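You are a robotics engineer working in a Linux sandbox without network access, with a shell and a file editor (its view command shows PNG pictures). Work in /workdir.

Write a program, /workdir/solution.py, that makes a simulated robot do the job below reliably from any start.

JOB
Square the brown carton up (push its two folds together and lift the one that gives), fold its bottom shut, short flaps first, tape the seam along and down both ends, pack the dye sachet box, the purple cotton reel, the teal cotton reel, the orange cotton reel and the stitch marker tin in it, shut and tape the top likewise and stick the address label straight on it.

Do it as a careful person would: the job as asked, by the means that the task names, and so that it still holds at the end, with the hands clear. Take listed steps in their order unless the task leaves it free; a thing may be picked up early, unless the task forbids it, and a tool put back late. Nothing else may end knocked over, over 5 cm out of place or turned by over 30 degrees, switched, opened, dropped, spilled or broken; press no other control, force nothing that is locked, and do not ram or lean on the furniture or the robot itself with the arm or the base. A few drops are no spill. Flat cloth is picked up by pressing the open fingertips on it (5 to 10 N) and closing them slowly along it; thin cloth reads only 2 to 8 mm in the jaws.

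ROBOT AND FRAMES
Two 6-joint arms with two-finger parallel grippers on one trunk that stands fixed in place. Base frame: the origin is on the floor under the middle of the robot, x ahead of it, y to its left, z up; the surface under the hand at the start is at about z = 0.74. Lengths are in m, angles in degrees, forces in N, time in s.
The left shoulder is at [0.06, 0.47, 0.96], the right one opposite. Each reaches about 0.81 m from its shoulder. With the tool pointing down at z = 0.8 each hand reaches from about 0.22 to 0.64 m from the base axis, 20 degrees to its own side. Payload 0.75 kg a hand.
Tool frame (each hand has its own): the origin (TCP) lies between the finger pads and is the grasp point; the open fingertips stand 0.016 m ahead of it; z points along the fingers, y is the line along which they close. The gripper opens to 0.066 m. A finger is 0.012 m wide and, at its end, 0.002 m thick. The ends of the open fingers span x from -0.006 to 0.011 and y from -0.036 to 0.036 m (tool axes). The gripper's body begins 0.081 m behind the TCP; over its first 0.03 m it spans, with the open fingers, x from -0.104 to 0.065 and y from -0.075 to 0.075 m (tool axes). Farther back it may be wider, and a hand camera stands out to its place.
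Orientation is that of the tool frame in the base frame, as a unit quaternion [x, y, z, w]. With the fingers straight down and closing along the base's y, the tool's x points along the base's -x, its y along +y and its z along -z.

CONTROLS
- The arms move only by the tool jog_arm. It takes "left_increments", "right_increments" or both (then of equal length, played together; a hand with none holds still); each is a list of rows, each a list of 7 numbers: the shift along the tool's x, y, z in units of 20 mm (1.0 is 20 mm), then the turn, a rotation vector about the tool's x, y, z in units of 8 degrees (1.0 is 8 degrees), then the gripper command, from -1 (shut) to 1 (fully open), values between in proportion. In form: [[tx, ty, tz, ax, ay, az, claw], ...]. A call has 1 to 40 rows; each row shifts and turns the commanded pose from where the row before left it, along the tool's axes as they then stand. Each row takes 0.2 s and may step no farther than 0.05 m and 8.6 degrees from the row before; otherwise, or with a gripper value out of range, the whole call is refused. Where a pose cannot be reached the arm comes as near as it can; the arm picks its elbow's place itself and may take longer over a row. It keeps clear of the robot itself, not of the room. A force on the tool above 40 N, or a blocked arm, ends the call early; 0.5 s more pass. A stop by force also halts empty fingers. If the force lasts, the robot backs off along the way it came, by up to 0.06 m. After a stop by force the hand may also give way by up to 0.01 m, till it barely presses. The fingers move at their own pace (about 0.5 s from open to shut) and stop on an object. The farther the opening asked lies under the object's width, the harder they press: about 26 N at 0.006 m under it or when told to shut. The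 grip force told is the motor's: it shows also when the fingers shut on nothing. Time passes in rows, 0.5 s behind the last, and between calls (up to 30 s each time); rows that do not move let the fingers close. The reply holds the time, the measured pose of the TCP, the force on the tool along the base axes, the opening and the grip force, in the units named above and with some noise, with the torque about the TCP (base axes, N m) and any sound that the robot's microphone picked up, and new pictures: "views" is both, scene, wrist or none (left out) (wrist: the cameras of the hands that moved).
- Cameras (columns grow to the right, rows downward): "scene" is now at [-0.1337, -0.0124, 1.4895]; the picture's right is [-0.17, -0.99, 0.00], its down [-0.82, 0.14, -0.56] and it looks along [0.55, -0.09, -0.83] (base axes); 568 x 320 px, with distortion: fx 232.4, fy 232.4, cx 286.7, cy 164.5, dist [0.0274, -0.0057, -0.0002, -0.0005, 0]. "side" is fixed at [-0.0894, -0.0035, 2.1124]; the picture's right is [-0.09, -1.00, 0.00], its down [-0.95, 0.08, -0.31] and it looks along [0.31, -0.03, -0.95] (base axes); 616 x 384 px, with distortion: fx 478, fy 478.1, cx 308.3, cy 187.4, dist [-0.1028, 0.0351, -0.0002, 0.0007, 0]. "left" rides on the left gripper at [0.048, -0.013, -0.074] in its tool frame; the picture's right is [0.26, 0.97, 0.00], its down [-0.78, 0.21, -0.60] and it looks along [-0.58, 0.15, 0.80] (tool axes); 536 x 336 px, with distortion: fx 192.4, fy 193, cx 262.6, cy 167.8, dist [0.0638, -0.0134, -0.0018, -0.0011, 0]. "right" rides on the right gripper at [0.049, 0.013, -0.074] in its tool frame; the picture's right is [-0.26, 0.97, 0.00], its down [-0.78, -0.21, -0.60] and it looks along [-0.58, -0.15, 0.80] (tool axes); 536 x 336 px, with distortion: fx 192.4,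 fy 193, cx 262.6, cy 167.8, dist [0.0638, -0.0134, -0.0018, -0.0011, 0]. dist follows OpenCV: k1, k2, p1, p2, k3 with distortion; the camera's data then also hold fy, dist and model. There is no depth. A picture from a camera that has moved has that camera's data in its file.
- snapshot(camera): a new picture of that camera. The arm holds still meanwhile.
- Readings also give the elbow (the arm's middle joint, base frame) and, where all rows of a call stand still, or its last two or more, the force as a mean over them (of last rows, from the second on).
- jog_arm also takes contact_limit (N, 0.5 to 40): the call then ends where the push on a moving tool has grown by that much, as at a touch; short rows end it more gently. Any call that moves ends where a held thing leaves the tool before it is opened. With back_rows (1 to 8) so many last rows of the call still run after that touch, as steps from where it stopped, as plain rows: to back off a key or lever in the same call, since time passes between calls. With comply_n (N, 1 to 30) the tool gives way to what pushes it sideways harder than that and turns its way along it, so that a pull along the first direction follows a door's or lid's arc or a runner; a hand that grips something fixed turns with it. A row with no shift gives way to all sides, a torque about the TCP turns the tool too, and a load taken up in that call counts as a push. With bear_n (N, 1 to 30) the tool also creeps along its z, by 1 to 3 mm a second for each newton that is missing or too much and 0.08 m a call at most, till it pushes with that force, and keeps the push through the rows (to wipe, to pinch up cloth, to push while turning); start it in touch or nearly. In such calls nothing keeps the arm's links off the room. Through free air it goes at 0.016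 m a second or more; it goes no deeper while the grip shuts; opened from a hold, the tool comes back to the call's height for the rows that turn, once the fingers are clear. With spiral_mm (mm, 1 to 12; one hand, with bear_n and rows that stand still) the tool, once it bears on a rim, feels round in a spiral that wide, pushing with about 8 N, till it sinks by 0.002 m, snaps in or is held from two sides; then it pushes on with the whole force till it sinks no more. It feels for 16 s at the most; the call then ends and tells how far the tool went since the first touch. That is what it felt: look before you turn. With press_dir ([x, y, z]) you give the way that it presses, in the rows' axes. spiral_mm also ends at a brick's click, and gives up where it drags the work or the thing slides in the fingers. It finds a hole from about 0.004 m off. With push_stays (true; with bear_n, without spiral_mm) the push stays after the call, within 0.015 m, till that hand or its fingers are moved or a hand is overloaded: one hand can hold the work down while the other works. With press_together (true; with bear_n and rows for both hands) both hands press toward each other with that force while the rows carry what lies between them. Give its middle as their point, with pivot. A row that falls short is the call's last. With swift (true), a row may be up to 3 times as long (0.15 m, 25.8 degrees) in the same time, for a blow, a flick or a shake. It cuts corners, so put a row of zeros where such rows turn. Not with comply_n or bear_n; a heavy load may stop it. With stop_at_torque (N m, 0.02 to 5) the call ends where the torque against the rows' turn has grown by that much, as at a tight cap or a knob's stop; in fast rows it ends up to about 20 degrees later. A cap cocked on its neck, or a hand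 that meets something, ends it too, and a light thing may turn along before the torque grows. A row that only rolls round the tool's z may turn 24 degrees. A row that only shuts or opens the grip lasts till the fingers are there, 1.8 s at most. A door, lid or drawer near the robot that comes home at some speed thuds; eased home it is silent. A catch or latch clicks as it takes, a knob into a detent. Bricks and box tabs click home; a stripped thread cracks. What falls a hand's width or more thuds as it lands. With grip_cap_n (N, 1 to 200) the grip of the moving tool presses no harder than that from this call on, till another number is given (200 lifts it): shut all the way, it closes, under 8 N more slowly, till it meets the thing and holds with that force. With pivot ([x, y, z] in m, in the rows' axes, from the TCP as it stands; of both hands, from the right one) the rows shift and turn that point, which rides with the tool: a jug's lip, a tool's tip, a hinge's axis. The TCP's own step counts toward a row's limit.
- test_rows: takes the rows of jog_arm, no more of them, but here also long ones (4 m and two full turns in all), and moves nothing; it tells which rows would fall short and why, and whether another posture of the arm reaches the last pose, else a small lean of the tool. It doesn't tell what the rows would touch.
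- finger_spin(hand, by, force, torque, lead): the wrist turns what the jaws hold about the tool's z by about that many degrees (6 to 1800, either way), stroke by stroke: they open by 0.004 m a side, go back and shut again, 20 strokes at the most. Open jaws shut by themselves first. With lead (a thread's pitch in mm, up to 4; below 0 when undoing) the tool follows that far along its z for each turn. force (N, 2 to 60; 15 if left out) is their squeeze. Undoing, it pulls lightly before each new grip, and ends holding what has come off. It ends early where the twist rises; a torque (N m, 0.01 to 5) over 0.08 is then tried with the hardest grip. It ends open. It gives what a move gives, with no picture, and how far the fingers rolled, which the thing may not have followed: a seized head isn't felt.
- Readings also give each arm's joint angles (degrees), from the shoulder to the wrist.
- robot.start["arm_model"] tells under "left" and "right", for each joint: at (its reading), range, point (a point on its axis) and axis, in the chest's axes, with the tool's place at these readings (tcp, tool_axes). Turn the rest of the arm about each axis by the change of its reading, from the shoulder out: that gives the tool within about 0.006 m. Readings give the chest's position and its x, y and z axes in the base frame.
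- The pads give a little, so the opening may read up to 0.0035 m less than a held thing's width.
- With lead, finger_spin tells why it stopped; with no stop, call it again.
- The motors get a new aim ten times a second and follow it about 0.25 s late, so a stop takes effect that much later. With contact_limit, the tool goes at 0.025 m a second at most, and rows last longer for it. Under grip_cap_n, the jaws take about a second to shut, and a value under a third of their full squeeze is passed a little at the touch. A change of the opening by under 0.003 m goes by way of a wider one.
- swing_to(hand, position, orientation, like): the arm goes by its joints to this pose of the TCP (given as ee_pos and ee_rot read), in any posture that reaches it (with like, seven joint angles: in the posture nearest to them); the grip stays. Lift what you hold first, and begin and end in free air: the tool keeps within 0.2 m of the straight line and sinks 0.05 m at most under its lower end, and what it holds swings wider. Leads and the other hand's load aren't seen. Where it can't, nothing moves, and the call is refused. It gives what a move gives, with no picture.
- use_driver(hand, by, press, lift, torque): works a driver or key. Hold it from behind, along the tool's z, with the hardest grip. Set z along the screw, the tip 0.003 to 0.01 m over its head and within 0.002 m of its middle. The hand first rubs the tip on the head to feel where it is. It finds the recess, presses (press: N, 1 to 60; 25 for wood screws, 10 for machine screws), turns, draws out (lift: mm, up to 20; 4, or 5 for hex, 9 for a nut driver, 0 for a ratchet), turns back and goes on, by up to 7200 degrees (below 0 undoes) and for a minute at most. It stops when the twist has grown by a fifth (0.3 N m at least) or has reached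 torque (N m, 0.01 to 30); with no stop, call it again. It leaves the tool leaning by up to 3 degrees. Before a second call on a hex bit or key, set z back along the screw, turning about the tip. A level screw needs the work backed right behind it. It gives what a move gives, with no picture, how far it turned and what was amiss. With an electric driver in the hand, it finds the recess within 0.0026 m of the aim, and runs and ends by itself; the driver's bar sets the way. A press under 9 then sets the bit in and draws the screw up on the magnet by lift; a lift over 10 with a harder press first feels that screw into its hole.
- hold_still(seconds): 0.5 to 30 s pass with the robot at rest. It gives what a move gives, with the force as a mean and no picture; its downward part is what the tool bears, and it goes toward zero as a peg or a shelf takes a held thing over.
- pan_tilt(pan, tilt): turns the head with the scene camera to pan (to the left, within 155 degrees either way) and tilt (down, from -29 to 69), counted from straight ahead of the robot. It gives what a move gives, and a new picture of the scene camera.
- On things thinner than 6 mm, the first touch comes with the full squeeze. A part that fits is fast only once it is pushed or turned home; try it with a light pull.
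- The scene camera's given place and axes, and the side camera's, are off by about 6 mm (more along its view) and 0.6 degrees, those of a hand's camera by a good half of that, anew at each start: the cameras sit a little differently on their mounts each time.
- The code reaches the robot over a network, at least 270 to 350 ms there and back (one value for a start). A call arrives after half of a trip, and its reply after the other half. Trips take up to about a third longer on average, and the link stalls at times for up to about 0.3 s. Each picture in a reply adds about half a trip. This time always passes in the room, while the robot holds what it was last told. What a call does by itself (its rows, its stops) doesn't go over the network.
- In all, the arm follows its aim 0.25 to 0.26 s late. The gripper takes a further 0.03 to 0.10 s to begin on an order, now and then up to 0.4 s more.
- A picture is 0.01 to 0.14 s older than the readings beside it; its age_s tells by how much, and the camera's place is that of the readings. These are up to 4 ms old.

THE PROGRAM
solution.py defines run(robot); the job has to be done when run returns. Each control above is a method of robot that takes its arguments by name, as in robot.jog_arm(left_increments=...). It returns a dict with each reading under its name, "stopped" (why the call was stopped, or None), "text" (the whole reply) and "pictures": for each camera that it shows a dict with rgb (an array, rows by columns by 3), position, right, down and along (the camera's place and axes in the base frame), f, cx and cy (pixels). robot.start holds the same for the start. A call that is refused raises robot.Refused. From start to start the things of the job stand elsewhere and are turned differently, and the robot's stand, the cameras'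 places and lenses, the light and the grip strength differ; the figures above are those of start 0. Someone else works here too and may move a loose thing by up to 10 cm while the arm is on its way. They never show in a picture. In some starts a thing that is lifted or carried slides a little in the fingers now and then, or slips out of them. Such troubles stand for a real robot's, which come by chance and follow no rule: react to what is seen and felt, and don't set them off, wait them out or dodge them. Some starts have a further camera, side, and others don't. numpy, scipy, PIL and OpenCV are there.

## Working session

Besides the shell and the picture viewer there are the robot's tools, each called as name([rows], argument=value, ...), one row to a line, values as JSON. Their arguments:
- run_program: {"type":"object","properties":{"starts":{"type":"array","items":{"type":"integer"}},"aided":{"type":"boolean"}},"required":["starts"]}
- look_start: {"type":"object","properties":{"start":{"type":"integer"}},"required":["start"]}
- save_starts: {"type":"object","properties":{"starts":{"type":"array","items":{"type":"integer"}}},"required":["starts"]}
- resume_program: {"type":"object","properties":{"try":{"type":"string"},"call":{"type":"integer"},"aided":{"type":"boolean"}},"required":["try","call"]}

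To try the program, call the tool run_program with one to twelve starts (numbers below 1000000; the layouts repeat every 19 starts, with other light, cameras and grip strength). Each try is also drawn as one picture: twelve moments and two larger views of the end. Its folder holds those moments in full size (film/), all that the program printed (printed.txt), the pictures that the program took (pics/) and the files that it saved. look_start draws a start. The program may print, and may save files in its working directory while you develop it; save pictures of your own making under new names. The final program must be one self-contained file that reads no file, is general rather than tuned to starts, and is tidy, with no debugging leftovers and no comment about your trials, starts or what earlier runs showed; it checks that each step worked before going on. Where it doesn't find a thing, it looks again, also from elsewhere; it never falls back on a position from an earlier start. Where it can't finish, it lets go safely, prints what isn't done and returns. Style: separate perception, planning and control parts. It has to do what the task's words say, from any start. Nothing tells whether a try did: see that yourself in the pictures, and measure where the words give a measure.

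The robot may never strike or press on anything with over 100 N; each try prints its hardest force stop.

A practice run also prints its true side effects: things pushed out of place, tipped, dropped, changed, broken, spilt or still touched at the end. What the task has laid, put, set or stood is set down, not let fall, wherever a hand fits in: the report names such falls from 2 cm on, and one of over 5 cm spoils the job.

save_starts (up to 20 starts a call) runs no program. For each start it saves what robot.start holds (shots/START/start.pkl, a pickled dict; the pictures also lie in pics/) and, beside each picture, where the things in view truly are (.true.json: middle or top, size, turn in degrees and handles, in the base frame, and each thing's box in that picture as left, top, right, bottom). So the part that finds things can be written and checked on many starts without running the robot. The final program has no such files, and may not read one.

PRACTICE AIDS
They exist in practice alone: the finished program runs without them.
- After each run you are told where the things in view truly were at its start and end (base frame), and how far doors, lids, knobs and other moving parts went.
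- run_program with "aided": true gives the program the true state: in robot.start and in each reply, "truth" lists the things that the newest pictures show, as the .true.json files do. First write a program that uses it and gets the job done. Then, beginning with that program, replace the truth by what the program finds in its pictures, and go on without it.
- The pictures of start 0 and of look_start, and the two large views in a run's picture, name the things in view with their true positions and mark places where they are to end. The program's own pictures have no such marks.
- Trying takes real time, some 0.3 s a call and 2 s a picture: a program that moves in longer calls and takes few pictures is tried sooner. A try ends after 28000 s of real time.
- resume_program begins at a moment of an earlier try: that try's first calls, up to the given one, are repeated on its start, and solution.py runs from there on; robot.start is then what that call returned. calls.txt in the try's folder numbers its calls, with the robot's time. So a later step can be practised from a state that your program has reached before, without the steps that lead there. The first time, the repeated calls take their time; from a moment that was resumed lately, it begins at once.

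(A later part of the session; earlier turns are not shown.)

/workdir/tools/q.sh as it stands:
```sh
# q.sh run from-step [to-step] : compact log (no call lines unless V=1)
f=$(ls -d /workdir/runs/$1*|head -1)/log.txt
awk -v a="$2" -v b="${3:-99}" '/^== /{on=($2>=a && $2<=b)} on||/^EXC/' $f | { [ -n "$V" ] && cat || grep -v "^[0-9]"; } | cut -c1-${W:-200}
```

run_program(starts=[275,276,277,278,279,280,281,282,283,284,285,286])

```text
start 275: the program ran to its end; ended at 1109 s after 467 calls; force stops 0; side effects: none; picture: runs/117_start275/film.png
truly, at the start (base frame, m): brown carton middle [0.342, -0.045, 0.742], turned -90.0 degrees; dye sachet box middle [0.258, 0.37, 0.755], turned -95.0 degrees; brown carton inside top [0.297, -0.045, 0.818], turned -90.0 degrees; purple cotton reel middle [0.348, 0.229, 0.761], turned -4.0 degrees; teal cotton reel middle [0.403, 0.117, 0.761], turned 169.0 degrees; orange cotton reel middle [0.293, 0.116, 0.761], turned 87.0 degrees; stitch marker tin middle [0.363, 0.39, 0.753], turned 113.0 degrees; address label middle [0.462, 0.23, 0.815], turned -90.0 degrees; label feeder middle [0.488, 0.23, 0.777], turned -90.0 degrees; brown carton left bottom flap middle [0.257, -0.01, 0.748], turned to 0.0 degrees (shut 90.0, open 0.0); brown carton left wall middle [0.342, -0.01, 0.748], turned to 2.0 degrees (shut 90.0, open 0.0); brown carton front bottom flap middle [0.253, -0.045, 0.742], turned to 0.0 degrees (shut 90.0, open 0.0); brown carton left top flap middle [0.427, -0.01, 0.748], turned to 0.0 degrees (shut 90.0, open 0.0); brown carton front top flap middle [0.431, -0.045, 0.742], turned to 0.0 degrees (shut 90.0, open 0.0); brown carton back bottom flap middle [0.253, -0.195, 0.751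], turned to 0.0 degrees (shut 90.0, open 0.0); brown carton back wall middle [0.342, -0.195, 0.751], turned to 178.0 degrees (shut 90.0, open 0.0)
truly, at the end (base frame, m): brown carton middle [0.395, -0.033, 0.792], turned -37.0 degrees; dye sachet box middle [0.307, -0.108, 0.761], turned -125.0 degrees; purple cotton reel middle [0.341, -0.144, 0.766], turned -117.0 degrees; teal cotton reel middle [0.373, -0.097, 0.766], turned 175.0 degrees; orange cotton reel middle [0.36, -0.047, 0.767], turned -143.0 degrees; stitch marker tin middle [0.366, -0.073, 0.801], turned 120.0 degrees; address label middle [0.369, -0.068, 0.845], turned -127.0 degrees; red tape gun middle [0.377, -0.453, 0.769], turned 10.0 degrees
truly, parts that move: brown carton left bottom flap turns from 90 (shut) to 0 (open) degrees: 0 at the start, 0 to 172 on the way, 89.7 at the end; brown carton left wall turns from 90 (shut) to 0 (open) degrees: 2 at the start, 2 to 135 on the way, 87.4 at the end; brown carton front bottom flap turns from 90 (shut) to 0 (open) degrees: 0 at the start, 0 to 90.7 on the way, 90.1 at the end; brown carton left top flap turns from 90 (shut) to 0 (open) degrees: 0 at the start, 0 to 172 on the way, 103.6 at the end; brown carton front top flap turns from 90 (shut) to 0 (open) degrees: 0 at the start, -74.1 to 90.7 on the way, 90.7 at the end; brown carton back bottom flap turns from 90 (shut) to 0 (open) degrees: 0 at the start, 0 to 90.7 on the way, 90 at the end; brown carton back wall turns from 90 (shut) to 0 (open) degrees: 178 at the start, 45 to 178 on the way, 92.6 at the end; brown carton back top flap turns from 90 (shut) to 0 (open) degrees: 0 at the start, -76.2 to 90.7 on the way, 90.5 at the end
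Trying again: the teal cotton reel is not where it was.

start 276: the program ran to its end; ended at 1238 s after 515 calls; force stops 0; side effects: none; picture: runs/117_start276/film.png
truly, at the start (base frame, m): brown carton middle [0.392, -0.195, 0.742], turned -90.0 degrees; dye sachet box middle [0.415, 0.146, 0.755], turned -175.0 degrees; brown carton inside top [0.347, -0.195, 0.818], turned -90.0 degrees; purple cotton reel middle [0.404, 0.007, 0.761], turned 70.0 degrees; teal cotton reel middle [0.302, 0.127, 0.761], turned -179.0 degrees; orange cotton reel middle [0.474, 0.215, 0.761], turned 111.0 degrees; stitch marker tin middle [0.329, 0.013, 0.753], turned 103.0 degrees; address label middle [0.512, 0.08, 0.815], turned -90.0 degrees; brown carton left wall middle [0.392, -0.16, 0.748], turned to 2.0 degrees (shut 90.0, open 0.0); brown carton left bottom flap middle [0.307, -0.16, 0.748], turned to 0.0 degrees (shut 90.0, open 0.0); brown carton front bottom flap middle [0.303, -0.195, 0.742], turned to 0.0 degrees (shut 90.0, open 0.0); brown carton left top flap middle [0.477, -0.16, 0.748], turned to 0.0 degrees (shut 90.0, open 0.0); brown carton front top flap middle [0.481, -0.195, 0.742], turned to 0.0 degrees (shut 90.0, open 0.0); brown carton back wall middle [0.392, -0.345, 0.751], turned to 178.0 degrees (shut 90.0, open 0.0); brown carton back bottom flap middle [0.303, -0.345, 0.751], turned to 0.0 degrees (shut 90.0, open 0.0); brown carton back top flap middle [0.481, -0.345, 0.751], turned to 0.0 degrees (shut 90.0, open 0.0)
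truly, at the end (base frame, m): brown carton middle [0.396, -0.041, 0.792], turned -34.0 degrees; dye sachet box middle [0.315, -0.119, 0.761], turned 57.0 degrees; brown carton inside top [0.353, -0.105, 0.748], turned -34.0 degrees; purple cotton reel middle [0.351, -0.155, 0.767], turned 22.0 degrees; teal cotton reel middle [0.378, -0.107, 0.766], turned -133.0 degrees; orange cotton reel middle [0.36, -0.056, 0.767], turned -132.0 degrees; stitch marker tin middle [0.368, -0.082, 0.801], turned -3.0 degrees; address label middle [0.375, -0.08, 0.845], turned -123.0 degrees; red tape gun middle [0.427, -0.604, 0.769], turned 10.0 degrees
truly, parts that move: brown carton left wall turns from 90 (shut) to 0 (open) degrees: 2 at the start, 2 to 135 on the way, 87.5 at the end; brown carton left bottom flap turns from 90 (shut) to 0 (open) degrees: 0 at the start, 0 to 172 on the way, 89.7 at the end; brown carton front bottom flap turns from 90 (shut) to 0 (open) degrees: 0 at the start, -1.4 to 90.7 on the way, 90.1 at the end; brown carton left top flap turns from 90 (shut) to 0 (open) degrees: 0 at the start, 0 to 172 on the way, 104.3 at the end; brown carton front top flap turns from 90 (shut) to 0 (open) degrees: 0 at the start, -78 to 90.7 on the way, 90.7 at the end; brown carton back wall turns from 90 (shut) to 0 (open) degrees: 178 at the start, 45 to 178 on the way, 92.5 at the end; brown carton back bottom flap turns from 90 (shut) to 0 (open) degrees: 0 at the start, 0 to 90.7 on the way, 90.1 at the end; brown carton back top flap turns from 90 (shut) to 0 (open) degrees: 0 at the start, -78.5 to 90.7 on the way, 90.5 at the end
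Trying again: the stitch marker tin is not where it was.
Trying again: stopped in row 5 (left hand): the held thing left the tool.

start 277: the program ran to its end; ended at 551 s after 228 calls; force stops 6, the hardest at 40 N; side effects: yarn gun is still touched; picture: runs/117_start277/film.png
truly, at the start (base frame, m): brown carton middle [0.362, -0.177, 0.742], turned -84.0 degrees; dye sachet box middle [0.53, 0.242, 0.755], turned -79.0 degrees; brown carton inside top [0.318, -0.182, 0.818], turned -84.0 degrees; purple cotton reel middle [0.271, 0.013, 0.761], turned 67.0 degrees; teal cotton reel middle [0.408, 0.294, 0.761], turned -115.0 degrees; orange cotton reel middle [0.369, 0.082, 0.761], turned -10.0 degrees; stitch marker tin middle [0.37, 0.16, 0.753], turned -8.0 degrees; address label middle [0.485, 0.098, 0.815], turned -108.0 degrees; brown carton left wall middle [0.358, -0.143, 0.748], turned to 2.0 degrees (shut 90.0, open 0.0); brown carton front top flap middle [0.45, -0.167, 0.742], turned to 0.0 degrees (shut 90.0, open 0.0); brown carton left top flap middle [0.442, -0.133, 0.748], turned to 0.0 degrees (shut 90.0, open 0.0); leaflet middle [0.607, -0.229, 0.873], turned -84.0 degrees; brown carton back wall middle [0.379, -0.326, 0.751], turned to 178.0 degrees (shut 90.0, open 0.0); brown carton back top flap middle [0.467, -0.316, 0.751], turned to 0.0 degrees (shut 90.0, open 0.0); brown carton front bottom flap middle [0.274, -0.187, 0.742], turned to 0.0 degrees (shut 90.0, open 0.0); brown carton left bottom flap middle [0.273, -0.152, 0.748], turned to 0.0 degrees (shut 90.0, open 0.0)
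truly, at the end (base frame, m): brown carton middle [0.221, -0.203, 0.866], turned -66.0 degrees; dye sachet box middle [0.53, 0.242, 0.755], turned -79.0 degrees; brown carton inside top [0.291, -0.171, 0.911], turned -66.0 degrees; purple cotton reel middle [0.447, 0.225, 0.761], turned 82.0 degrees; teal cotton reel middle [0.408, 0.294, 0.761], turned -115.0 degrees; orange cotton reel middle [0.478, 0.33, 0.761], turned -58.0 degrees; stitch marker tin middle [0.371, 0.182, 0.753], turned 27.0 degrees; address label middle [0.485, 0.098, 0.815], turned -108.0 degrees; red tape gun middle [0.461, -0.574, 0.771], turned 16.0 degrees; brown carton back bottom flap middle [0.335, -0.157, 0.94], turned to 53.5 degrees (shut 90.0, open 0.0); brown carton left bottom flap middle [0.26, -0.106, 0.904], turned to 103.7 degrees (shut 90.0, open 0.0); brown carton back wall middle [0.363, -0.144, 0.866], turned to 92.2 degrees (shut 90.0, open 0.0); brown carton left wall middle [0.246, -0.072, 0.866], turned to 87.8 degrees (shut 90.0, open 0.0); brown carton front bottom flap middle [0.248, -0.191, 0.941], turned to 50.6 degrees (shut 90.0, open 0.0); brown carton right bottom flap middle [0.324, -0.241, 0.904], turned to 103.6 degrees (shut 90.0, open 0.0); brown carton back top flap middle [0.363, -0.145, 0.778], turned to 0.9 degrees (shut 90.0, open 0.0)
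truly, parts that move: brown carton left wall turns from 90 (shut) to 0 (open) degrees: 2 at the start, 2 to 135 on the way, 87.8 at the end; brown carton front top flap turns from 90 (shut) to 0 (open) degrees: 0 at the start, 0 to 2.6 on the way, 0.9 at the end; brown carton left top flap turns from 90 (shut) to 0 (open) degrees: 0 at the start, 0 to 0 on the way, 0 at the end; brown carton back wall turns from 90 (shut) to 0 (open) degrees: 178 at the start, 45 to 178 on the way, 92.2 at the end; brown carton back top flap turns from 90 (shut) to 0 (open) degrees: 0 at the start, -0.7 to 1.1 on the way, 0.9 at the end; brown carton front bottom flap turns from 90 (shut) to 0 (open) degrees: 0 at the start, -1.3 to 90.7 on the way, 50.6 at the end; brown carton left bottom flap turns from 90 (shut) to 0 (open) degrees: 0 at the start, 0 to 172 on the way, 103.7 at the end; brown carton back bottom flap turns from 90 (shut) to 0 (open) degrees: 0 at the start, -1.4 to 90.7 on the way, 53.5 at the end
Trying again: stopped in row 3 (right hand): the force on the tool passed its limit at 40 N (the readings are from after the stop).
Trying again: stopped in row 3 (right hand): the force on the tool passed its limit at 40 N (the readings are from after the stop).
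Trying again: stopped in row 3 (right hand): the force on the tool passed its limit at 40 N (the readings are from after the stop).
Trying again: stopped in row 3 (right hand): the force on the tool passed its limit at 40 N (the readings are from after the stop).
Trying again: stopped in row 3 (right hand): the force on the tool passed its limit at 40 N (the readings are from after the stop).

start 278: the program ran to its end; ended at 1167 s after 484 calls; force stops 0; side effects: none; picture: runs/117_start278/film.png
truly, at the start (base frame, m): brown carton middle [0.35, -0.147, 0.742], turned -78.0 degrees; dye sachet box middle [0.258, 0.274, 0.755], turned 161.0 degrees; brown carton inside top [0.306, -0.156, 0.818], turned -78.0 degrees; purple cotton reel middle [0.383, 0.226, 0.761], turned -56.0 degrees; teal cotton reel middle [0.248, 0.042, 0.761], turned -80.0 degrees; orange cotton reel middle [0.39, 0.015, 0.761], turned 96.0 degrees; stitch marker tin middle [0.363, 0.102, 0.753], turned -30.0 degrees; address label middle [0.484, 0.084, 0.815], turned -96.0 degrees; label feeder middle [0.51, 0.081, 0.777], turned -96.0 degrees; brown carton left bottom flap middle [0.26, -0.13, 0.748], turned to 0.0 degrees (shut 90.0, open 0.0); brown carton left wall middle [0.343, -0.113, 0.748], turned to 2.0 degrees (shut 90.0, open 0.0); brown carton front bottom flap middle [0.263, -0.165, 0.742], turned to 0.0 degrees (shut 90.0, open 0.0); brown carton left top flap middle [0.426, -0.096, 0.748], turned to 0.0 degrees (shut 90.0, open 0.0); brown carton front top flap middle [0.437, -0.129, 0.742], turned to 0.0 degrees (shut 90.0, open 0.0); brown carton back bottom flap middle [0.293, -0.312, 0.751], turned to 0.0 degrees (shut 90.0, open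 0.0); brown carton back wall middle [0.38, -0.294, 0.751], turned to 178.0 degrees (shut 90.0, open 0.0)
truly, at the end (base frame, m): brown carton middle [0.407, -0.071, 0.792], turned -43.0 degrees; dye sachet box middle [0.316, -0.136, 0.761], turned -132.0 degrees; brown carton inside top [0.355, -0.127, 0.748], turned -43.0 degrees; purple cotton reel middle [0.344, -0.18, 0.767], turned -114.0 degrees; teal cotton reel middle [0.382, -0.136, 0.767], turned 107.0 degrees; orange cotton reel middle [0.374, -0.084, 0.766], turned -51.0 degrees; stitch marker tin middle [0.377, -0.109, 0.801], turned -175.0 degrees; address label middle [0.379, -0.105, 0.845], turned -132.0 degrees; red tape gun middle [0.369, -0.547, 0.769], turned 1.0 degrees
truly, parts that move: brown carton left bottom flap turns from 90 (shut) to 0 (open) degrees: 0 at the start, 0 to 172 on the way, 89.7 at the end; brown carton left wall turns from 90 (shut) to 0 (open) degrees: 2 at the start, 2 to 135 on the way, 87.5 at the end; brown carton front bottom flap turns from 90 (shut) to 0 (open) degrees: 0 at the start, -1.5 to 90.7 on the way, 90.1 at the end; brown carton left top flap turns from 90 (shut) to 0 (open) degrees: 0 at the start, 0 to 172 on the way, 104.7 at the end; brown carton front top flap turns from 90 (shut) to 0 (open) degrees: 0 at the start, -77.9 to 90.7 on the way, 90.7 at the end; brown carton back bottom flap turns from 90 (shut) to 0 (open) degrees: 0 at the start, 0 to 90.7 on the way, 90 at the end; brown carton back wall turns from 90 (shut) to 0 (open) degrees: 178 at the start, 45 to 178 on the way, 92.5 at the end; brown carton back top flap turns from 90 (shut) to 0 (open) degrees: 0 at the start, -78.7 to 90.7 on the way, 90.3 at the end

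start 279: the program ran to its end; ended at 1311 s after 548 calls; force stops 0; side effects: none; picture: runs/117_start279/film.png
truly, at the start (base frame, m): brown carton middle [0.336, -0.261, 0.742], turned -90.0 degrees; dye sachet box middle [0.304, 0.121, 0.755], turned 20.0 degrees; brown carton inside top [0.291, -0.261, 0.818], turned -90.0 degrees; purple cotton reel middle [0.333, -0.08, 0.761], turned 81.0 degrees; teal cotton reel middle [0.295, 0.229, 0.761], turned -146.0 degrees; orange cotton reel middle [0.408, 0.098, 0.761], turned 88.0 degrees; stitch marker tin middle [0.255, -0.018, 0.753], turned -139.0 degrees; address label middle [0.476, -0.028, 0.815], turned -83.0 degrees; brown carton left top flap middle [0.421, -0.226, 0.748], turned to 0.0 degrees (shut 90.0, open 0.0); brown carton left wall middle [0.336, -0.226, 0.748], turned to 2.0 degrees (shut 90.0, open 0.0); brown carton front top flap middle [0.425, -0.261, 0.742], turned to 0.0 degrees (shut 90.0, open 0.0); brown carton left bottom flap middle [0.251, -0.225, 0.748], turned to 0.0 degrees (shut 90.0, open 0.0); brown carton front bottom flap middle [0.247, -0.26, 0.742], turned to 0.0 degrees (shut 90.0, open 0.0); label feeder middle [0.502, -0.025, 0.777], turned -83.0 degrees; brown carton back top flap middle [0.424, -0.411, 0.751], turned to 0.0 degrees (shut 90.0, open 0.0); brown carton back wall middle [0.335, -0.411, 0.751], turned to 178.0 degrees (shut 90.0, open 0.0)
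truly, at the end (base frame, m): brown carton middle [0.424, -0.14, 0.792], turned -42.0 degrees; dye sachet box middle [0.33, -0.208, 0.761], turned -129.0 degrees; brown carton inside top [0.373, -0.197, 0.748], turned -42.0 degrees; purple cotton reel middle [0.358, -0.25, 0.766], turned 41.0 degrees; teal cotton reel middle [0.401, -0.199, 0.767], turned -104.0 degrees; orange cotton reel middle [0.392, -0.146, 0.767], turned -86.0 degrees; stitch marker tin middle [0.396, -0.174, 0.801], turned 60.0 degrees; address label middle [0.394, -0.178, 0.845], turned -132.0 degrees; red tape gun middle [0.374, -0.694, 0.769], turned 12.0 degrees; brown carton back top flap middle [0.352, -0.23, 0.843], turned to 90.5 degrees (shut 90.0, open 0.0); brown carton back wall middle [0.327, -0.259, 0.792], turned to 92.6 degrees (shut 90.0, open 0.0); brown carton right top flap middle [0.43, -0.25, 0.83], turned to 103.4 degrees (shut 90.0, open 0.0); brown carton right wall middle [0.459, -0.273, 0.792], turned to 87.4 degrees (shut 90.0, open 0.0)
truly, parts that move: brown carton left top flap turns from 90 (shut) to 0 (open) degrees: 0 at the start, 0 to 172 on the way, 104.4 at the end; brown carton left wall turns from 90 (shut) to 0 (open) degrees: 2 at the start, 2 to 135 on the way, 87.4 at the end; brown carton front top flap turns from 90 (shut) to 0 (open) degrees: 0 at the start, -74.8 to 90.7 on the way, 90.7 at the end; brown carton left bottom flap turns from 90 (shut) to 0 (open) degrees: 0 at the start, 0 to 172 on the way, 89.8 at the end; brown carton front bottom flap turns from 90 (shut) to 0 (open) degrees: 0 at the start, -1.4 to 90.7 on the way, 90.1 at the end; brown carton back top flap turns from 90 (shut) to 0 (open) degrees: 0 at the start, -78.1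 to 90.7 on the way, 90.5 at the end; brown carton back wall turns from 90 (shut) to 0 (open) degrees: 178 at the start, 45 to 178 on the way, 92.6 at the end; brown carton back bottom flap turns from 90 (shut) to 0 (open) degrees: 0 at the start, -1.5 to 90.7 on the way, 90.1 at the end

start 280: the program ran to its end; ended at 514 s after 221 calls; force stops 0; side effects: none; picture: runs/117_start280/film.png
truly, at the start (base frame, m): brown carton middle [0.345, -0.122, 0.742], turned -87.0 degrees; dye sachet box middle [0.406, 0.216, 0.755], turned 13.0 degrees; brown carton inside top [0.3, -0.124, 0.818], turned -87.0 degrees; purple cotton reel middle [0.274, 0.055, 0.761], turned -64.0 degrees; teal cotton reel middle [0.297, 0.171, 0.761], turned 1.0 degrees; orange cotton reel middle [0.378, 0.115, 0.761], turned -141.0 degrees; stitch marker tin middle [0.439, 0.308, 0.753], turned 134.0 degrees; address label middle [0.525, 0.182, 0.815], turned -105.0 degrees; brown carton left bottom flap middle [0.258, -0.091, 0.748], turned to 0.0 degrees (shut 90.0, open 0.0); brown carton left wall middle [0.343, -0.087, 0.748], turned to 2.0 degrees (shut 90.0, open 0.0); brown carton front bottom flap middle [0.256, -0.126, 0.742], turned to 0.0 degrees (shut 90.0, open 0.0); brown carton left top flap middle [0.428, -0.083, 0.748], turned to 0.0 degrees (shut 90.0, open 0.0); label feeder middle [0.55, 0.175, 0.777], turned -105.0 degrees; brown carton front top flap middle [0.434, -0.118, 0.742], turned to 0.0 degrees (shut 90.0, open 0.0); brown carton back bottom flap middle [0.263, -0.276, 0.751], turned to 0.0 degrees (shut 90.0, open 0.0); brown carton back wall middle [0.352, -0.272, 0.751], turned to 178.0 degrees (shut 90.0, open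 0.0)
truly, at the end (base frame, m): brown carton middle [0.307, -0.157, 0.866], turned -37.0 degrees; dye sachet box middle [0.406, 0.216, 0.755], turned 13.0 degrees; brown carton inside top [0.353, -0.096, 0.911], turned -37.0 degrees; purple cotton reel middle [0.341, 0.355, 0.761], turned -19.0 degrees; teal cotton reel middle [0.521, 0.312, 0.761], turned -13.0 degrees; orange cotton reel middle [0.252, 0.353, 0.761], turned -95.0 degrees; stitch marker tin middle [0.439, 0.308, 0.753], turned 134.0 degrees; address label middle [0.525, 0.182, 0.815], turned -105.0 degrees; brown carton front bottom flap middle [0.324, -0.135, 0.944], turned to 46.0 degrees (shut 90.0, open 0.0); brown carton left bottom flap middle [0.296, -0.054, 0.904], turned to 103.6 degrees (shut 90.0, open 0.0); brown carton back bottom flap middle [0.389, -0.061, 0.943], turned to 46.5 degrees (shut 90.0, open 0.0); brown carton left wall middle [0.268, -0.03, 0.866], turned to 87.4 degrees (shut 90.0, open 0.0); brown carton right bottom flap middle [0.416, -0.142, 0.904], turned to 103.7 degrees (shut 90.0, open 0.0); brown carton back wall middle [0.406, -0.039, 0.866], turned to 92.6 degrees (shut 90.0, open 0.0); brown carton left top flap middle [0.268, -0.03, 0.782], turned to 0.0 degrees (shut 90.0, open 0.0); brown carton front top flap middle [0.307, -0.157, 0.778], turned to 0.9 degrees (shut 90.0, open 0.0)
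truly, parts that move: brown carton left bottom flap turns from 90 (shut) to 0 (open) degrees: 0 at the start, 0 to 172 on the way, 103.6 at the end; brown carton left wall turns from 90 (shut) to 0 (open) degrees: 2 at the start, 2 to 135 on the way, 87.4 at the end; brown carton front bottom flap turns from 90 (shut) to 0 (open) degrees: 0 at the start, -1.4 to 90.7 on the way, 46 at the end; brown carton left top flap turns from 90 (shut) to 0 (open) degrees: 0 at the start, 0 to 0 on the way, 0 at the end; brown carton front top flap turns from 90 (shut) to 0 (open) degrees: 0 at the start, -0.2 to 0.9 on the way, 0.9 at the end; brown carton back bottom flap turns from 90 (shut) to 0 (open) degrees: 0 at the start, 0 to 90.7 on the way, 46.5 at the end; brown carton back wall turns from 90 (shut) to 0 (open) degrees: 178 at the start, 45 to 178 on the way, 92.6 at the end; brown carton back top flap turns from 90 (shut) to 0 (open) degrees: 0 at the start, 0 to 1.5 on the way, 0.7 at the end
Trying again: the right arm cannot reach [ 0.41 -0.53  0.91].
Trying again: the right arm cannot reach [ 0.41 -0.53  0.91].
Trying again: the right arm cannot reach [ 0.41 -0.53  0.91].
Trying again: the right arm cannot reach [ 0.41 -0.53  0.91].
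Trying again: the right arm cannot reach [ 0.41 -0.53  0.91].

start 281: the program ran to its end; ended at 1089 s after 429 calls; force stops 0; side effects: none; picture: runs/117_start281/film.png
truly, at the start (base frame, m): brown carton middle [0.442, -0.045, 0.742], turned -90.0 degrees; dye sachet box middle [0.449, 0.183, 0.755], turned 10.0 degrees; brown carton inside top [0.397, -0.045, 0.818], turned -90.0 degrees; purple cotton reel middle [0.362, 0.306, 0.761], turned -159.0 degrees; teal cotton reel middle [0.337, 0.23, 0.761], turned -80.0 degrees; orange cotton reel middle [0.479, 0.308, 0.761], turned -128.0 degrees; stitch marker tin middle [0.38, 0.399, 0.753], turned 77.0 degrees; address label middle [0.562, 0.23, 0.815], turned -90.0 degrees; brown carton left bottom flap middle [0.357, -0.01, 0.748], turned to 0.0 degrees (shut 90.0, open 0.0); brown carton front bottom flap middle [0.353, -0.045, 0.742], turned to 0.0 degrees (shut 90.0, open 0.0); brown carton left wall middle [0.442, -0.01, 0.748], turned to 2.0 degrees (shut 90.0, open 0.0); brown carton back bottom flap middle [0.353, -0.195, 0.751], turned to 0.0 degrees (shut 90.0, open 0.0); label feeder middle [0.588, 0.23, 0.777], turned -90.0 degrees; brown carton back wall middle [0.442, -0.195, 0.751], turned to 178.0 degrees (shut 90.0, open 0.0); brown carton left top flap middle [0.527, -0.01, 0.748], turned to 0.0 degrees (shut 90.0, open 0.0); brown carton front top flap middle [0.531, -0.045, 0.742], turned to 0.0 degrees (shut 90.0, open 0.0)
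truly, at the end (base frame, m): brown carton middle [0.401, -0.041, 0.792], turned -33.0 degrees; dye sachet box middle [0.322, -0.118, 0.761], turned -120.0 degrees; purple cotton reel middle [0.359, -0.157, 0.767], turned 152.0 degrees; teal cotton reel middle [0.384, -0.109, 0.767], turned 4.0 degrees; orange cotton reel middle [0.37, -0.06, 0.766], turned 6.0 degrees; stitch marker tin middle [0.38, -0.085, 0.801], turned 88.0 degrees; address label middle [0.377, -0.08, 0.845], turned -123.0 degrees; red tape gun middle [0.472, -0.455, 0.769], turned 9.0 degrees
truly, parts that move: brown carton left bottom flap turns from 90 (shut) to 0 (open) degrees: 0 at the start, 0 to 172 on the way, 89.8 at the end; brown carton front bottom flap turns from 90 (shut) to 0 (open) degrees: 0 at the start, 0 to 90.7 on the way, 90.1 at the end; brown carton left wall turns from 90 (shut) to 0 (open) degrees: 2 at the start, 2 to 135 on the way, 87.5 at the end; brown carton back bottom flap turns from 90 (shut) to 0 (open) degrees: 0 at the start, 0 to 90.7 on the way, 90.1 at the end; brown carton back wall turns from 90 (shut) to 0 (open) degrees: 178 at the start, 45 to 178 on the way, 92.5 at the end; brown carton left top flap turns from 90 (shut) to 0 (open) degrees: 0 at the start, -1.2 to 172 on the way, 103.6 at the end; brown carton front top flap turns from 90 (shut) to 0 (open) degrees: 0 at the start, -71.6 to 90.7 on the way, 90.7 at the end; brown carton back top flap turns from 90 (shut) to 0 (open) degrees: 0 at the start, -77.3 to 90.7 on the way, 90.5 at the end

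start 282: the program ran to its end; ended at 1194 s after 498 calls; force stops 0; side effects: none; picture: runs/117_start282/film.png
truly, at the start (base frame, m): brown carton middle [0.343, -0.254, 0.742], turned -86.0 degrees; dye sachet box middle [0.274, 0.121, 0.755], turned -52.0 degrees; brown carton inside top [0.299, -0.257, 0.818], turned -86.0 degrees; purple cotton reel middle [0.356, -0.051, 0.761], turned 141.0 degrees; teal cotton reel middle [0.42, 0.211, 0.761], turned 5.0 degrees; orange cotton reel middle [0.364, 0.099, 0.761], turned 16.0 degrees; stitch marker tin middle [0.263, -0.082, 0.753], turned 171.0 degrees; address label middle [0.525, -0.014, 0.815], turned -74.0 degrees; leaflet middle [0.61, -0.329, 0.873], turned -86.0 degrees; brown carton back top flap middle [0.442, -0.398, 0.751], turned to 0.0 degrees (shut 90.0, open 0.0); brown carton front top flap middle [0.432, -0.248, 0.742], turned to 0.0 degrees (shut 90.0, open 0.0); brown carton left top flap middle [0.426, -0.214, 0.748], turned to 0.0 degrees (shut 90.0, open 0.0); brown carton back wall middle [0.353, -0.404, 0.751], turned to 178.0 degrees (shut 90.0, open 0.0); brown carton left wall middle [0.341, -0.219, 0.748], turned to 2.0 degrees (shut 90.0, open 0.0); label feeder middle [0.55, -0.007, 0.777], turned -74.0 degrees; brown carton back bottom flap middle [0.264, -0.41, 0.751], turned to 0.0 degrees (shut 90.0, open 0.0)
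truly, at the end (base frame, m): brown carton middle [0.41, -0.161, 0.792], turned -49.0 degrees; dye sachet box middle [0.312, -0.217, 0.761], turned 44.0 degrees; brown carton inside top [0.353, -0.212, 0.748], turned -49.0 degrees; purple cotton reel middle [0.332, -0.263, 0.766], turned 93.0 degrees; teal cotton reel middle [0.378, -0.219, 0.767], turned 56.0 degrees; orange cotton reel middle [0.375, -0.165, 0.767], turned 119.0 degrees; stitch marker tin middle [0.375, -0.194, 0.801], turned 92.0 degrees; address label middle [0.376, -0.198, 0.845], turned -137.0 degrees; red tape gun middle [0.364, -0.692, 0.769], turned 20.0 degrees; brown carton right top flap middle [0.403, -0.271, 0.83], turned to 103.8 degrees (shut 90.0, open 0.0); brown carton back top flap middle [0.328, -0.242, 0.843], turned to 90.5 degrees (shut 90.0, open 0.0); brown carton back wall middle [0.3, -0.267, 0.792], turned to 92.6 degrees (shut 90.0, open 0.0); brown carton right wall middle [0.429, -0.298, 0.792], turned to 87.4 degrees (shut 90.0, open 0.0)
truly, parts that move: brown carton back top flap turns from 90 (shut) to 0 (open) degrees: 0 at the start, -78.2 to 90.7 on the way, 90.5 at the end; brown carton front top flap turns from 90 (shut) to 0 (open) degrees: 0 at the start, -76.3 to 90.7 on the way, 90.7 at the end; brown carton left top flap turns from 90 (shut) to 0 (open) degrees: 0 at the start, 0 to 172 on the way, 104.4 at the end; brown carton back wall turns from 90 (shut) to 0 (open) degrees: 178 at the start, 45 to 178 on the way, 92.6 at the end; brown carton left wall turns from 90 (shut) to 0 (open) degrees: 2 at the start, 2 to 135 on the way, 87.4 at the end; brown carton back bottom flap turns from 90 (shut) to 0 (open) degrees: 0 at the start, -1.3 to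 90.7 on the way, 90.1 at the end; brown carton front bottom flap turns from 90 (shut) to 0 (open) degrees: 0 at the start, -1.1 to 90.7 on the way, 90.1 at the end; brown carton left bottom flap turns from 90 (shut) to 0 (open) degrees: 0 at the start, 0 to 172 on the way, 89.7 at the end

start 283: the program ran to its end; ended at 1155 s after 459 calls; force stops 0; side effects: none; picture: runs/117_start283/film.png
truly, at the start (base frame, m): brown carton middle [0.375, -0.176, 0.742], turned -87.0 degrees; dye sachet box middle [0.454, 0.089, 0.755], turned 164.0 degrees; brown carton inside top [0.33, -0.179, 0.818], turned -87.0 degrees; purple cotton reel middle [0.359, 0.183, 0.761], turned 49.0 degrees; teal cotton reel middle [0.449, 0.201, 0.761], turned -4.0 degrees; orange cotton reel middle [0.566, 0.244, 0.761], turned 87.0 degrees; stitch marker tin middle [0.347, 0.038, 0.753], turned -125.0 degrees; address label middle [0.588, 0.122, 0.815], turned -110.0 degrees; brown carton left bottom flap middle [0.288, -0.146, 0.748], turned to 0.0 degrees (shut 90.0, open 0.0); brown carton left wall middle [0.373, -0.141, 0.748], turned to 2.0 degrees (shut 90.0, open 0.0); brown carton front bottom flap middle [0.286, -0.181, 0.742], turned to 0.0 degrees (shut 90.0, open 0.0); brown carton left top flap middle [0.458, -0.136, 0.748], turned to 0.0 degrees (shut 90.0, open 0.0); brown carton front top flap middle [0.464, -0.171, 0.742], turned to 0.0 degrees (shut 90.0, open 0.0); brown carton back bottom flap middle [0.295, -0.331, 0.751], turned to 0.0 degrees (shut 90.0, open 0.0); brown carton back wall middle [0.384, -0.326, 0.751], turned to 178.0 degrees (shut 90.0, open 0.0); brown carton back top flap middle [0.472, -0.321, 0.751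], turned to 0.0 degrees (shut 90.0, open 0.0)
truly, at the end (base frame, m): brown carton middle [0.398, -0.037, 0.792], turned -34.0 degrees; dye sachet box middle [0.316, -0.115, 0.761], turned 55.0 degrees; brown carton inside top [0.355, -0.101, 0.748], turned -34.0 degrees; purple cotton reel middle [0.352, -0.153, 0.767], turned -44.0 degrees; teal cotton reel middle [0.382, -0.104, 0.767], turned 80.0 degrees; orange cotton reel middle [0.365, -0.056, 0.766], turned -152.0 degrees; stitch marker tin middle [0.373, -0.078, 0.801], turned -5.0 degrees; address label middle [0.371, -0.078, 0.845], turned -123.0 degrees; red tape gun middle [0.477, -0.593, 0.769], turned -8.0 degrees
truly, parts that move: brown carton left bottom flap turns from 90 (shut) to 0 (open) degrees: 0 at the start, 0 to 172 on the way, 89.8 at the end; brown carton left wall turns from 90 (shut) to 0 (open) degrees: 2 at the start, 2 to 135 on the way, 87.4 at the end; brown carton front bottom flap turns from 90 (shut) to 0 (open) degrees: 0 at the start, -1.4 to 90.7 on the way, 90.1 at the end; brown carton left top flap turns from 90 (shut) to 0 (open) degrees: 0 at the start, 0 to 172 on the way, 104.9 at the end; brown carton front top flap turns from 90 (shut) to 0 (open) degrees: 0 at the start, -76.5 to 90.7 on the way, 90.7 at the end; brown carton back bottom flap turns from 90 (shut) to 0 (open) degrees: 0 at the start, -1.5 to 90.7 on the way, 90.1 at the end; brown carton back wall turns from 90 (shut) to 0 (open) degrees: 178 at the start, 45 to 178 on the way, 92.6 at the end; brown carton back top flap turns from 90 (shut) to 0 (open) degrees: 0 at the start, -77.8 to 90.7 on the way, 90.4 at the end
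Trying again: stopped in row 12 (left hand): the held thing left the tool.
The stitch marker tin has slipped from the fingers.

start 284: the program ran to its end; ended at 1242 s after 487 calls; force stops 0; side effects: none; picture: runs/117_start284/film.png
truly, at the start (base frame, m): brown carton middle [0.314, -0.103, 0.742], turned -99.0 degrees; dye sachet box middle [0.238, 0.268, 0.755], turned -109.0 degrees; brown carton inside top [0.27, -0.096, 0.818], turned -99.0 degrees; purple cotton reel middle [0.237, 0.088, 0.761], turned -87.0 degrees; teal cotton reel middle [0.388, 0.237, 0.761], turned 24.0 degrees; orange cotton reel middle [0.377, 0.098, 0.761], turned 18.0 degrees; stitch marker tin middle [0.265, 0.168, 0.753], turned -7.0 degrees; address label middle [0.526, 0.14, 0.815], turned -89.0 degrees; brown carton left wall middle [0.32, -0.068, 0.748], turned to 2.0 degrees (shut 90.0, open 0.0); brown carton left top flap middle [0.403, -0.082, 0.748], turned to 0.0 degrees (shut 90.0, open 0.0); brown carton front top flap middle [0.401, -0.117, 0.742], turned to 0.0 degrees (shut 90.0, open 0.0); brown carton left bottom flap middle [0.236, -0.055, 0.748], turned to 0.0 degrees (shut 90.0, open 0.0); brown carton front bottom flap middle [0.226, -0.089, 0.742], turned to 0.0 degrees (shut 90.0, open 0.0); brown carton back wall middle [0.29, -0.251, 0.751], turned to 178.0 degrees (shut 90.0, open 0.0); brown carton back top flap middle [0.377, -0.265, 0.751], turned to 0.0 degrees (shut 90.0, open 0.0); brown carton back bottom flap middle [0.202, -0.236, 0.751], turned to 0.0 degrees (shut 90.0, open 0.0)
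truly, at the end (base frame, m): brown carton middle [0.395, -0.005, 0.792], turned -42.0 degrees; dye sachet box middle [0.307, -0.067, 0.761], turned -133.0 degrees; brown carton inside top [0.344, -0.062, 0.748], turned -42.0 degrees; purple cotton reel middle [0.337, -0.112, 0.767], turned 171.0 degrees; teal cotton reel middle [0.369, -0.072, 0.767], turned 79.0 degrees; orange cotton reel middle [0.36, -0.022, 0.766], turned 94.0 degrees; stitch marker tin middle [0.362, -0.046, 0.801], turned 133.0 degrees; address label middle [0.369, -0.039, 0.845], turned -130.0 degrees; red tape gun middle [0.35, -0.645, 0.767], turned 56.0 degrees
truly, parts that move: brown carton left wall turns from 90 (shut) to 0 (open) degrees: 2 at the start, 2 to 135 on the way, 87.5 at the end; brown carton left top flap turns from 90 (shut) to 0 (open) degrees: 0 at the start, 0 to 172 on the way, 104 at the end; brown carton front top flap turns from 90 (shut) to 0 (open) degrees: 0 at the start, -71 to 90.7 on the way, 90.7 at the end; brown carton left bottom flap turns from 90 (shut) to 0 (open) degrees: 0 at the start, 0 to 172 on the way, 89.7 at the end; brown carton front bottom flap turns from 90 (shut) to 0 (open) degrees: 0 at the start, 0 to 90.7 on the way, 90.1 at the end; brown carton back wall turns from 90 (shut) to 0 (open) degrees: 178 at the start, 45 to 178 on the way, 92.5 at the end; brown carton back top flap turns from 90 (shut) to 0 (open) degrees: 0 at the start, -76.1 to 90.7 on the way, 90.7 at the end; brown carton back bottom flap turns from 90 (shut) to 0 (open) degrees: 0 at the start, 0 to 90.7 on the way, 90 at the end
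Trying again: stopped in row 10 (right hand): the held thing left the tool.
The tape gun has slipped from the fingers.

start 285: the program ran to its end; ended at 1171 s after 487 calls; force stops 0; side effects: none; picture: runs/117_start285/film.png
truly, at the start (base frame, m): brown carton middle [0.423, -0.14, 0.742], turned -93.0 degrees; dye sachet box middle [0.375, 0.277, 0.755], turned 152.0 degrees; brown carton inside top [0.378, -0.138, 0.818], turned -93.0 degrees; purple cotton reel middle [0.33, 0.113, 0.761], turned -58.0 degrees; teal cotton reel middle [0.291, 0.198, 0.761], turned 88.0 degrees; orange cotton reel middle [0.391, 0.032, 0.761], turned 100.0 degrees; stitch marker tin middle [0.533, 0.047, 0.753], turned 99.0 degrees; address label middle [0.478, 0.156, 0.815], turned -92.0 degrees; brown carton left bottom flap middle [0.34, -0.1, 0.748], turned to 0.0 degrees (shut 90.0, open 0.0); brown carton front bottom flap middle [0.334, -0.135, 0.742], turned to 0.0 degrees (shut 90.0, open 0.0); brown carton left wall middle [0.425, -0.105, 0.748], turned to 2.0 degrees (shut 90.0, open 0.0); brown carton back bottom flap middle [0.326, -0.285, 0.751], turned to 0.0 degrees (shut 90.0, open 0.0); brown carton back wall middle [0.415, -0.29, 0.751], turned to 178.0 degrees (shut 90.0, open 0.0); label feeder middle [0.504, 0.155, 0.777], turned -92.0 degrees; brown carton left top flap middle [0.51, -0.11, 0.748], turned to 0.0 degrees (shut 90.0, open 0.0); brown carton front top flap middle [0.512, -0.145, 0.742], turned to 0.0 degrees (shut 90.0, open 0.0)
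truly, at the end (base frame, m): brown carton middle [0.401, -0.04, 0.792], turned -34.0 degrees; dye sachet box middle [0.318, -0.119, 0.761], turned 55.0 degrees; brown carton inside top [0.358, -0.104, 0.748], turned -34.0 degrees; purple cotton reel middle [0.355, -0.159, 0.767], turned -153.0 degrees; teal cotton reel middle [0.384, -0.11, 0.767], turned 155.0 degrees; orange cotton reel middle [0.368, -0.06, 0.766], turned -23.0 degrees; stitch marker tin middle [0.374, -0.088, 0.801], turned -99.0 degrees; address label middle [0.378, -0.08, 0.845], turned -123.0 degrees; red tape gun middle [0.502, -0.587, 0.769], turned 10.0 degrees
truly, parts that move: brown carton left bottom flap turns from 90 (shut) to 0 (open) degrees: 0 at the start, 0 to 172 on the way, 89.7 at the end; brown carton front bottom flap turns from 90 (shut) to 0 (open) degrees: 0 at the start, -0.1 to 90.7 on the way, 90.1 at the end; brown carton left wall turns from 90 (shut) to 0 (open) degrees: 2 at the start, 2 to 135 on the way, 87.5 at the end; brown carton back bottom flap turns from 90 (shut) to 0 (open) degrees: 0 at the start, 0 to 90.7 on the way, 90 at the end; brown carton back wall turns from 90 (shut) to 0 (open) degrees: 178 at the start, 45 to 178 on the way, 92.5 at the end; brown carton left top flap turns from 90 (shut) to 0 (open) degrees: 0 at the start, 0 to 172 on the way, 103.7 at the end; brown carton front top flap turns from 90 (shut) to 0 (open) degrees: 0 at the start, -74.4 to 90.7 on the way, 90.7 at the end; brown carton back top flap turns from 90 (shut) to 0 (open) degrees: 0 at the start, -78.3 to 90.7 on the way, 90.5 at the end

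start 286: the program ran to its end; ended at 630 s after 301 calls; force stops 0; side effects: none; picture: runs/117_start286/film.png
truly, at the start (base frame, m): dye sachet box middle [0.361, 0.315, 0.755], turned 94.0 degrees; brown carton inside top [0.265, -0.034, 0.818], turned -99.0 degrees; purple cotton reel middle [0.276, 0.151, 0.761], turned -111.0 degrees; teal cotton reel middle [0.248, 0.369, 0.761], turned 143.0 degrees; orange cotton reel middle [0.364, 0.137, 0.761], turned 84.0 degrees; stitch marker tin middle [0.268, 0.247, 0.753], turned 105.0 degrees; address label middle [0.476, 0.234, 0.815], turned -94.0 degrees; brown carton left wall middle [0.315, -0.006, 0.748], turned to 2.0 degrees (shut 90.0, open 0.0); brown carton left bottom flap middle [0.231, 0.007, 0.748], turned to 0.0 degrees (shut 90.0, open 0.0); brown carton front bottom flap middle [0.222, -0.028, 0.742], turned to 0.0 degrees (shut 90.0, open 0.0); brown carton left top flap middle [0.399, -0.019, 0.748], turned to 0.0 degrees (shut 90.0, open 0.0); brown carton front top flap middle [0.397, -0.054, 0.742], turned to 0.0 degrees (shut 90.0, open 0.0); label feeder middle [0.502, 0.232, 0.777], turned -94.0 degrees; brown carton back wall middle [0.287, -0.189, 0.751], turned to 178.0 degrees (shut 90.0, open 0.0); brown carton back bottom flap middle [0.199, -0.176, 0.751], turned to 0.0 degrees (shut 90.0, open 0.0); brown carton back top flap middle [0.374, -0.203, 0.751], turned to 0.0 degrees (shut 90.0, open 0.0)
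truly, at the end (base frame, m): brown carton middle [0.286, -0.146, 0.866], turned -42.0 degrees; dye sachet box middle [0.381, 0.351, 0.755], turned 136.0 degrees; brown carton inside top [0.338, -0.089, 0.911], turned -42.0 degrees; purple cotton reel middle [0.488, 0.351, 0.761], turned -126.0 degrees; teal cotton reel middle [0.248, 0.369, 0.761], turned 143.0 degrees; orange cotton reel middle [0.577, 0.353, 0.761], turned 175.0 degrees; stitch marker tin middle [0.427, 0.426, 0.753], turned 61.0 degrees; address label middle [0.476, 0.235, 0.815], turned -94.0 degrees; brown carton back bottom flap middle [0.389, -0.032, 0.955], turned to 0.0 degrees (shut 90.0, open 0.0); brown carton front bottom flap middle [0.285, -0.147, 0.955], turned to -1.4 degrees (shut 90.0, open 0.0); brown carton back wall middle [0.389, -0.032, 0.866], turned to 89.8 degrees (shut 90.0, open 0.0); brown carton left bottom flap middle [0.282, -0.039, 0.905], turned to 102.1 degrees (shut 90.0, open 0.0); brown carton right bottom flap middle [0.393, -0.139, 0.904], turned to 103.2 degrees (shut 90.0, open 0.0); brown carton left wall middle [0.255, -0.014, 0.866], turned to 90.2 degrees (shut 90.0, open 0.0); brown carton back top flap middle [0.388, -0.032, 0.778], turned to 1.3 degrees (shut 90.0, open 0.0); brown carton right wall middle [0.42, -0.164, 0.866], turned to 90.2 degrees (shut 90.0, open 0.0)
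truly, parts that move: brown carton left wall turns from 90 (shut) to 0 (open) degrees: 2 at the start, 2 to 135 on the way, 90.2 at the end; brown carton left bottom flap turns from 90 (shut) to 0 (open) degrees: 0 at the start, 0 to 170.7 on the way, 102.1 at the end; brown carton front bottom flap turns from 90 (shut) to 0 (open) degrees: 0 at the start, -1.4 to 0.1 on the way, -1.4 at the end; brown carton left top flap turns from 90 (shut) to 0 (open) degrees: 0 at the start, 0 to 1.3 on the way, 1.2 at the end; brown carton front top flap turns from 90 (shut) to 0 (open) degrees: 0 at the start, -0.1 to 0.1 on the way, -0.1 at the end; brown carton back wall turns from 90 (shut) to 0 (open) degrees: 178 at the start, 45 to 178 on the way, 89.8 at the end; brown carton back bottom flap turns from 90 (shut) to 0 (open) degrees: 0 at the start, 0 to 0 on the way, 0 at the end; brown carton back top flap turns from 90 (shut) to 0 (open) degrees: 0 at the start, 0 to 1.3 on the way, 1.3 at the end
Trying again: the carton is not where it was.
Trying again: the carton is not where it was.
Trying again: the carton is not where it was.
Trying again: the carton is not where it was.
Trying again: the carton is not where it was.
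```

```bash
cd /workdir; F='lane\|confirm in\|TEXT heard\|None 0\|TRUE\|snap'; V=1 W=170 tools/q.sh 117_start277 4 5 | grep -v "$F" | head -42; echo ------; V=1 W=170 tools/q.sh 117_start280 4 5 | grep -v "$F" | head -14; grep "tape gun" runs/117_start280/log.txt | head -3; echo -----; grep "before\|PRINT\|carton \[\|confirm\|==" runs/117_start286/log.txt | cut -c1-100 | sed -n 1,60p | tail -34
```

```text
== 4 tape the bottom (call 166)
    tape gun ([0.442, -0.573], 16) 0.83
169 t398 take_gun:2637 jog_ | r [ 0.394 -0.605  0.81 ] e[ 0  0 -1] r0.1
    tape gun ([0.444, -0.571], 16) 0.71
171 t401 take_gun:2641 jog_ | r [ 0.393 -0.604  0.774] e[-1  0 -2] r0.5
172 t403 take_gun:2643 jog_ | r [ 0.393 -0.604  0.753] e[-1  0 -1] r0.5
173 t404 take_gun:2643 jog_ | r [ 0.393 -0.604  0.753] e[-1  0 -1] r0.5
174 t405 take_gun:2643 jog_ | r [ 0.393 -0.604  0.754] e[-1  0  0] r0.3
175 t406 take_gun:2643 jog_ | r [ 0.393 -0.605  0.756] e[-1  0  2] r0.4
      touch r -1.6
176 t407 take_gun:2644 jog_ | r [ 0.395 -0.607  0.762] e[ 1 -3  1] r0.3
177 t409 take:2399 jog_ | r [ 0.394 -0.607  0.762] e[ 0 -2  1] r0.3 o0.0217
178 t414 take:2405 jog_ | r [ 0.394 -0.606  0.93 ] e[ 0 -1 -1] r0.2 o0.0217
      before in 1.000 around 0.16
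182 t426 lay_tape:2723 jog_ | l [ 0.272 -0.032  0.996] e[-2 -1  2] r0.6
183 t429 lay_tape:2724 jog_ | l [ 0.271 -0.03   0.934] e[-2  1  0] r0.2 F[-3  4 21] T0.36
184 t432 roll:2704 jog_ | r [ 0.481 -0.204  1.076] e[1 0 0] r0.2 o0.0217
   >> []
      gun fit [ 0.0012  0.      0.     -0.0127  0.8553 -0.026 ] [15, 14] 0.7241379310344828
187 t437 roll:2704 jog_ | r [ 0.452 -0.169  1.106] e[-21  28  -2] r5.3 F[  2   2 -10] T0.15 o0.0215
   >> []
188 t446 roll:2704 jog_ | r [ 0.33  -0.071  1.115] e[  1  -2 -13] r2.1 F[-4 -9 -9] T0.37 o0.0217
189 t447 roll:2704 jog_ | r [ 0.325 -0.067  1.115] e[ -3   2 -13] r2.1 F[ -3  -9 -10] T0.40 o0.0217
   >> []
190 t449 lay_tape:2733 jog_ | l [ 0.261 -0.016  0.997] e[2 2 3] r0.5
192 t459 lay_tape:2735 jog_ | l [ 0.378 -0.02   0.901] e[ -1   8 -32] r3.4 F[ 2 -1  3] T0.22
193 t466 roll:2704 jog_ | r [0.195 0.048 1.114] e[-1  0 -4] r1.3 F[  2 -15 -10] T0.49 o0.0217
   >> []
194 t473 roll:2704 jog_ | r [0.16  0.08  0.999] e[33 -7  1] r4.6 F[-1  1  0] T0.52 o0.0217
   >> []
195 t476 roll:2704 jog_ | r [0.216 0.05  1.043] e[ 39 -12   2] r5.9 F[-2 18 -3] T0.24 o0.0217
   >> []
196 t480 roll:2704 jog_ | r [0.169 0.072 1.146] e[ 1 -2  2] r0.5 o0.0217
   >> []
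198 t487 lay_tape:2741 jog_ | l [ 0.4   -0.002  0.985] e[1 3 2] r0.9
200 t498 set_down:2411 jog_ | r [ 0.402 -0.61   0.791] e[ 8 -5 18] r3.2 o0.0217
201 t500 set_down:2413 jog_ | r [ 0.404 -0.61   0.788] e[10 -5 27] r3.4 o0.0217
    TEXT stopped in row 3 (right hand): the force on the tool passed its limit at 40 N (the readings are from after the stop); the commanded pose is now the measured one
202 t501 set_down:2413 swin | l [ 0.401 -0.003  0.995] e[0 0 1] r0.1
203 t502 set_down:2413 swin | r [ 0.404 -0.61   0.788] e[0 0 0] r0.1 o0.0217
PRINT Trying again: stopped in row 3 (right hand): the force on the tool passed its limit at 40 N (the readings are from after the stop).
   @ tape:2712 lay_tape:2742 put_back:2421
------
== 4 tape the bottom (call 186)
PRINT Trying again: the right arm cannot reach [ 0.41 -0.53  0.91].
   @ tape:2712 lay_tape:2718 take_gun:2634
189 t435 look_at:2386 jog_ | l [0.301 0.578 1.06 ] e[ 1 -2  0] r0.3 | r [ 0.301 -0.583  1.062] e[ 1 -3  2] r0.5
   carton [ 0.3592 -0.0974  0.8665] -36.6 86.1 [47. 98. 48. 98.]
PRINT Trying again: the right arm cannot reach [ 0.41 -0.53  0.91].
   @ tape:2712 lay_tape:2718 take_gun:2634
196 t453 look_at:2386 jog_ | l [0.3   0.58  1.062] e[0 0 2] r0.2 | r [ 0.301 -0.58   1.062] e[1 0 2] r0.4
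   carton [ 0.3592 -0.0974  0.8665] -36.7 86.0 [47. 98. 48. 98.]
PRINT Trying again: the right arm cannot reach [ 0.41 -0.53  0.91].
   @ tape:2712 lay_tape:2718 take_gun:2634
203 t471 look_at:2386 jog_ | l [0.301 0.58  1.061] e[1 0 1] r0.3 | r [ 0.299 -0.582  1.06 ] e[-1 -2  0] r0.2
   carton [ 0.359  -0.0973  0.8665] -36.7 86.1 [47. 98. 48. 98.]
PRINT Trying again: the right arm cannot reach [ 0.41 -0.53  0.91].
    tape gun ([0.422, -0.514], -3) 0.82
-----
      confirm in 1.000 around 0.00 304 0.95
   carton [ 0.3338 -0.0356  0.7456] -90.9 2.0 [0. 0. 0. 0.]
      before in 1.000 around 0.00
      confirm in 0.998 around 0.18 174 0.92
   carton [0.3339 0.023  0.817 ] -90.3 80.5 [0. 0. 0. 0.]
      before in 0.997 around 0.13
      confirm in 0.997 around 0.16 236 0.93
   carton [ 0.3017 -0.0103  0.8665] -88.1 89.3 [ 1. -0. -0.  1.]
== 2 fold the bottom's short flaps (call 199)
      before in 0.996 around 0.11
      confirm in 0.995 around 0.18 277 0.91
   carton [ 0.3419 -0.0938  0.8665] -44.0 91.0 [-1. 98. -0. 98.]
== 3 fold the bottom's long flaps (call 212)
      before in 0.998 around 0.38
PRINT Trying again: the carton is not where it was.
      confirm in 0.995 around 0.23 271 0.95
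   carton [ 0.3423 -0.0934  0.8665] -43.5 90.5 [-1. 98.  1. 98.]
      before in 0.999 around 0.38
PRINT Trying again: the carton is not where it was.
      confirm in 0.996 around 0.24 307 0.96
   carton [ 0.3421 -0.0933  0.8665] -43.7 90.6 [-1. 98.  0. 98.]
      before in 0.999 around 0.37
PRINT Trying again: the carton is not where it was.
      confirm in 0.996 around 0.24 302 0.96
   carton [ 0.3421 -0.0934  0.8665] -43.7 90.6 [-1. 98.  0. 98.]
      before in 0.999 around 0.37
PRINT Trying again: the carton is not where it was.
      confirm in 0.996 around 0.21 288 0.93
   carton [ 0.3421 -0.0935  0.8665] -43.7 90.5 [-1. 98.  1. 98.]
      before in 0.999 around 0.38
PRINT Trying again: the carton is not where it was.
      confirm in 0.996 around 0.24 303 0.96
   carton [ 0.3421 -0.0935  0.8665] -43.8 90.6 [-1. 98.  1. 98.]
      before in 0.999 around 0.37
```

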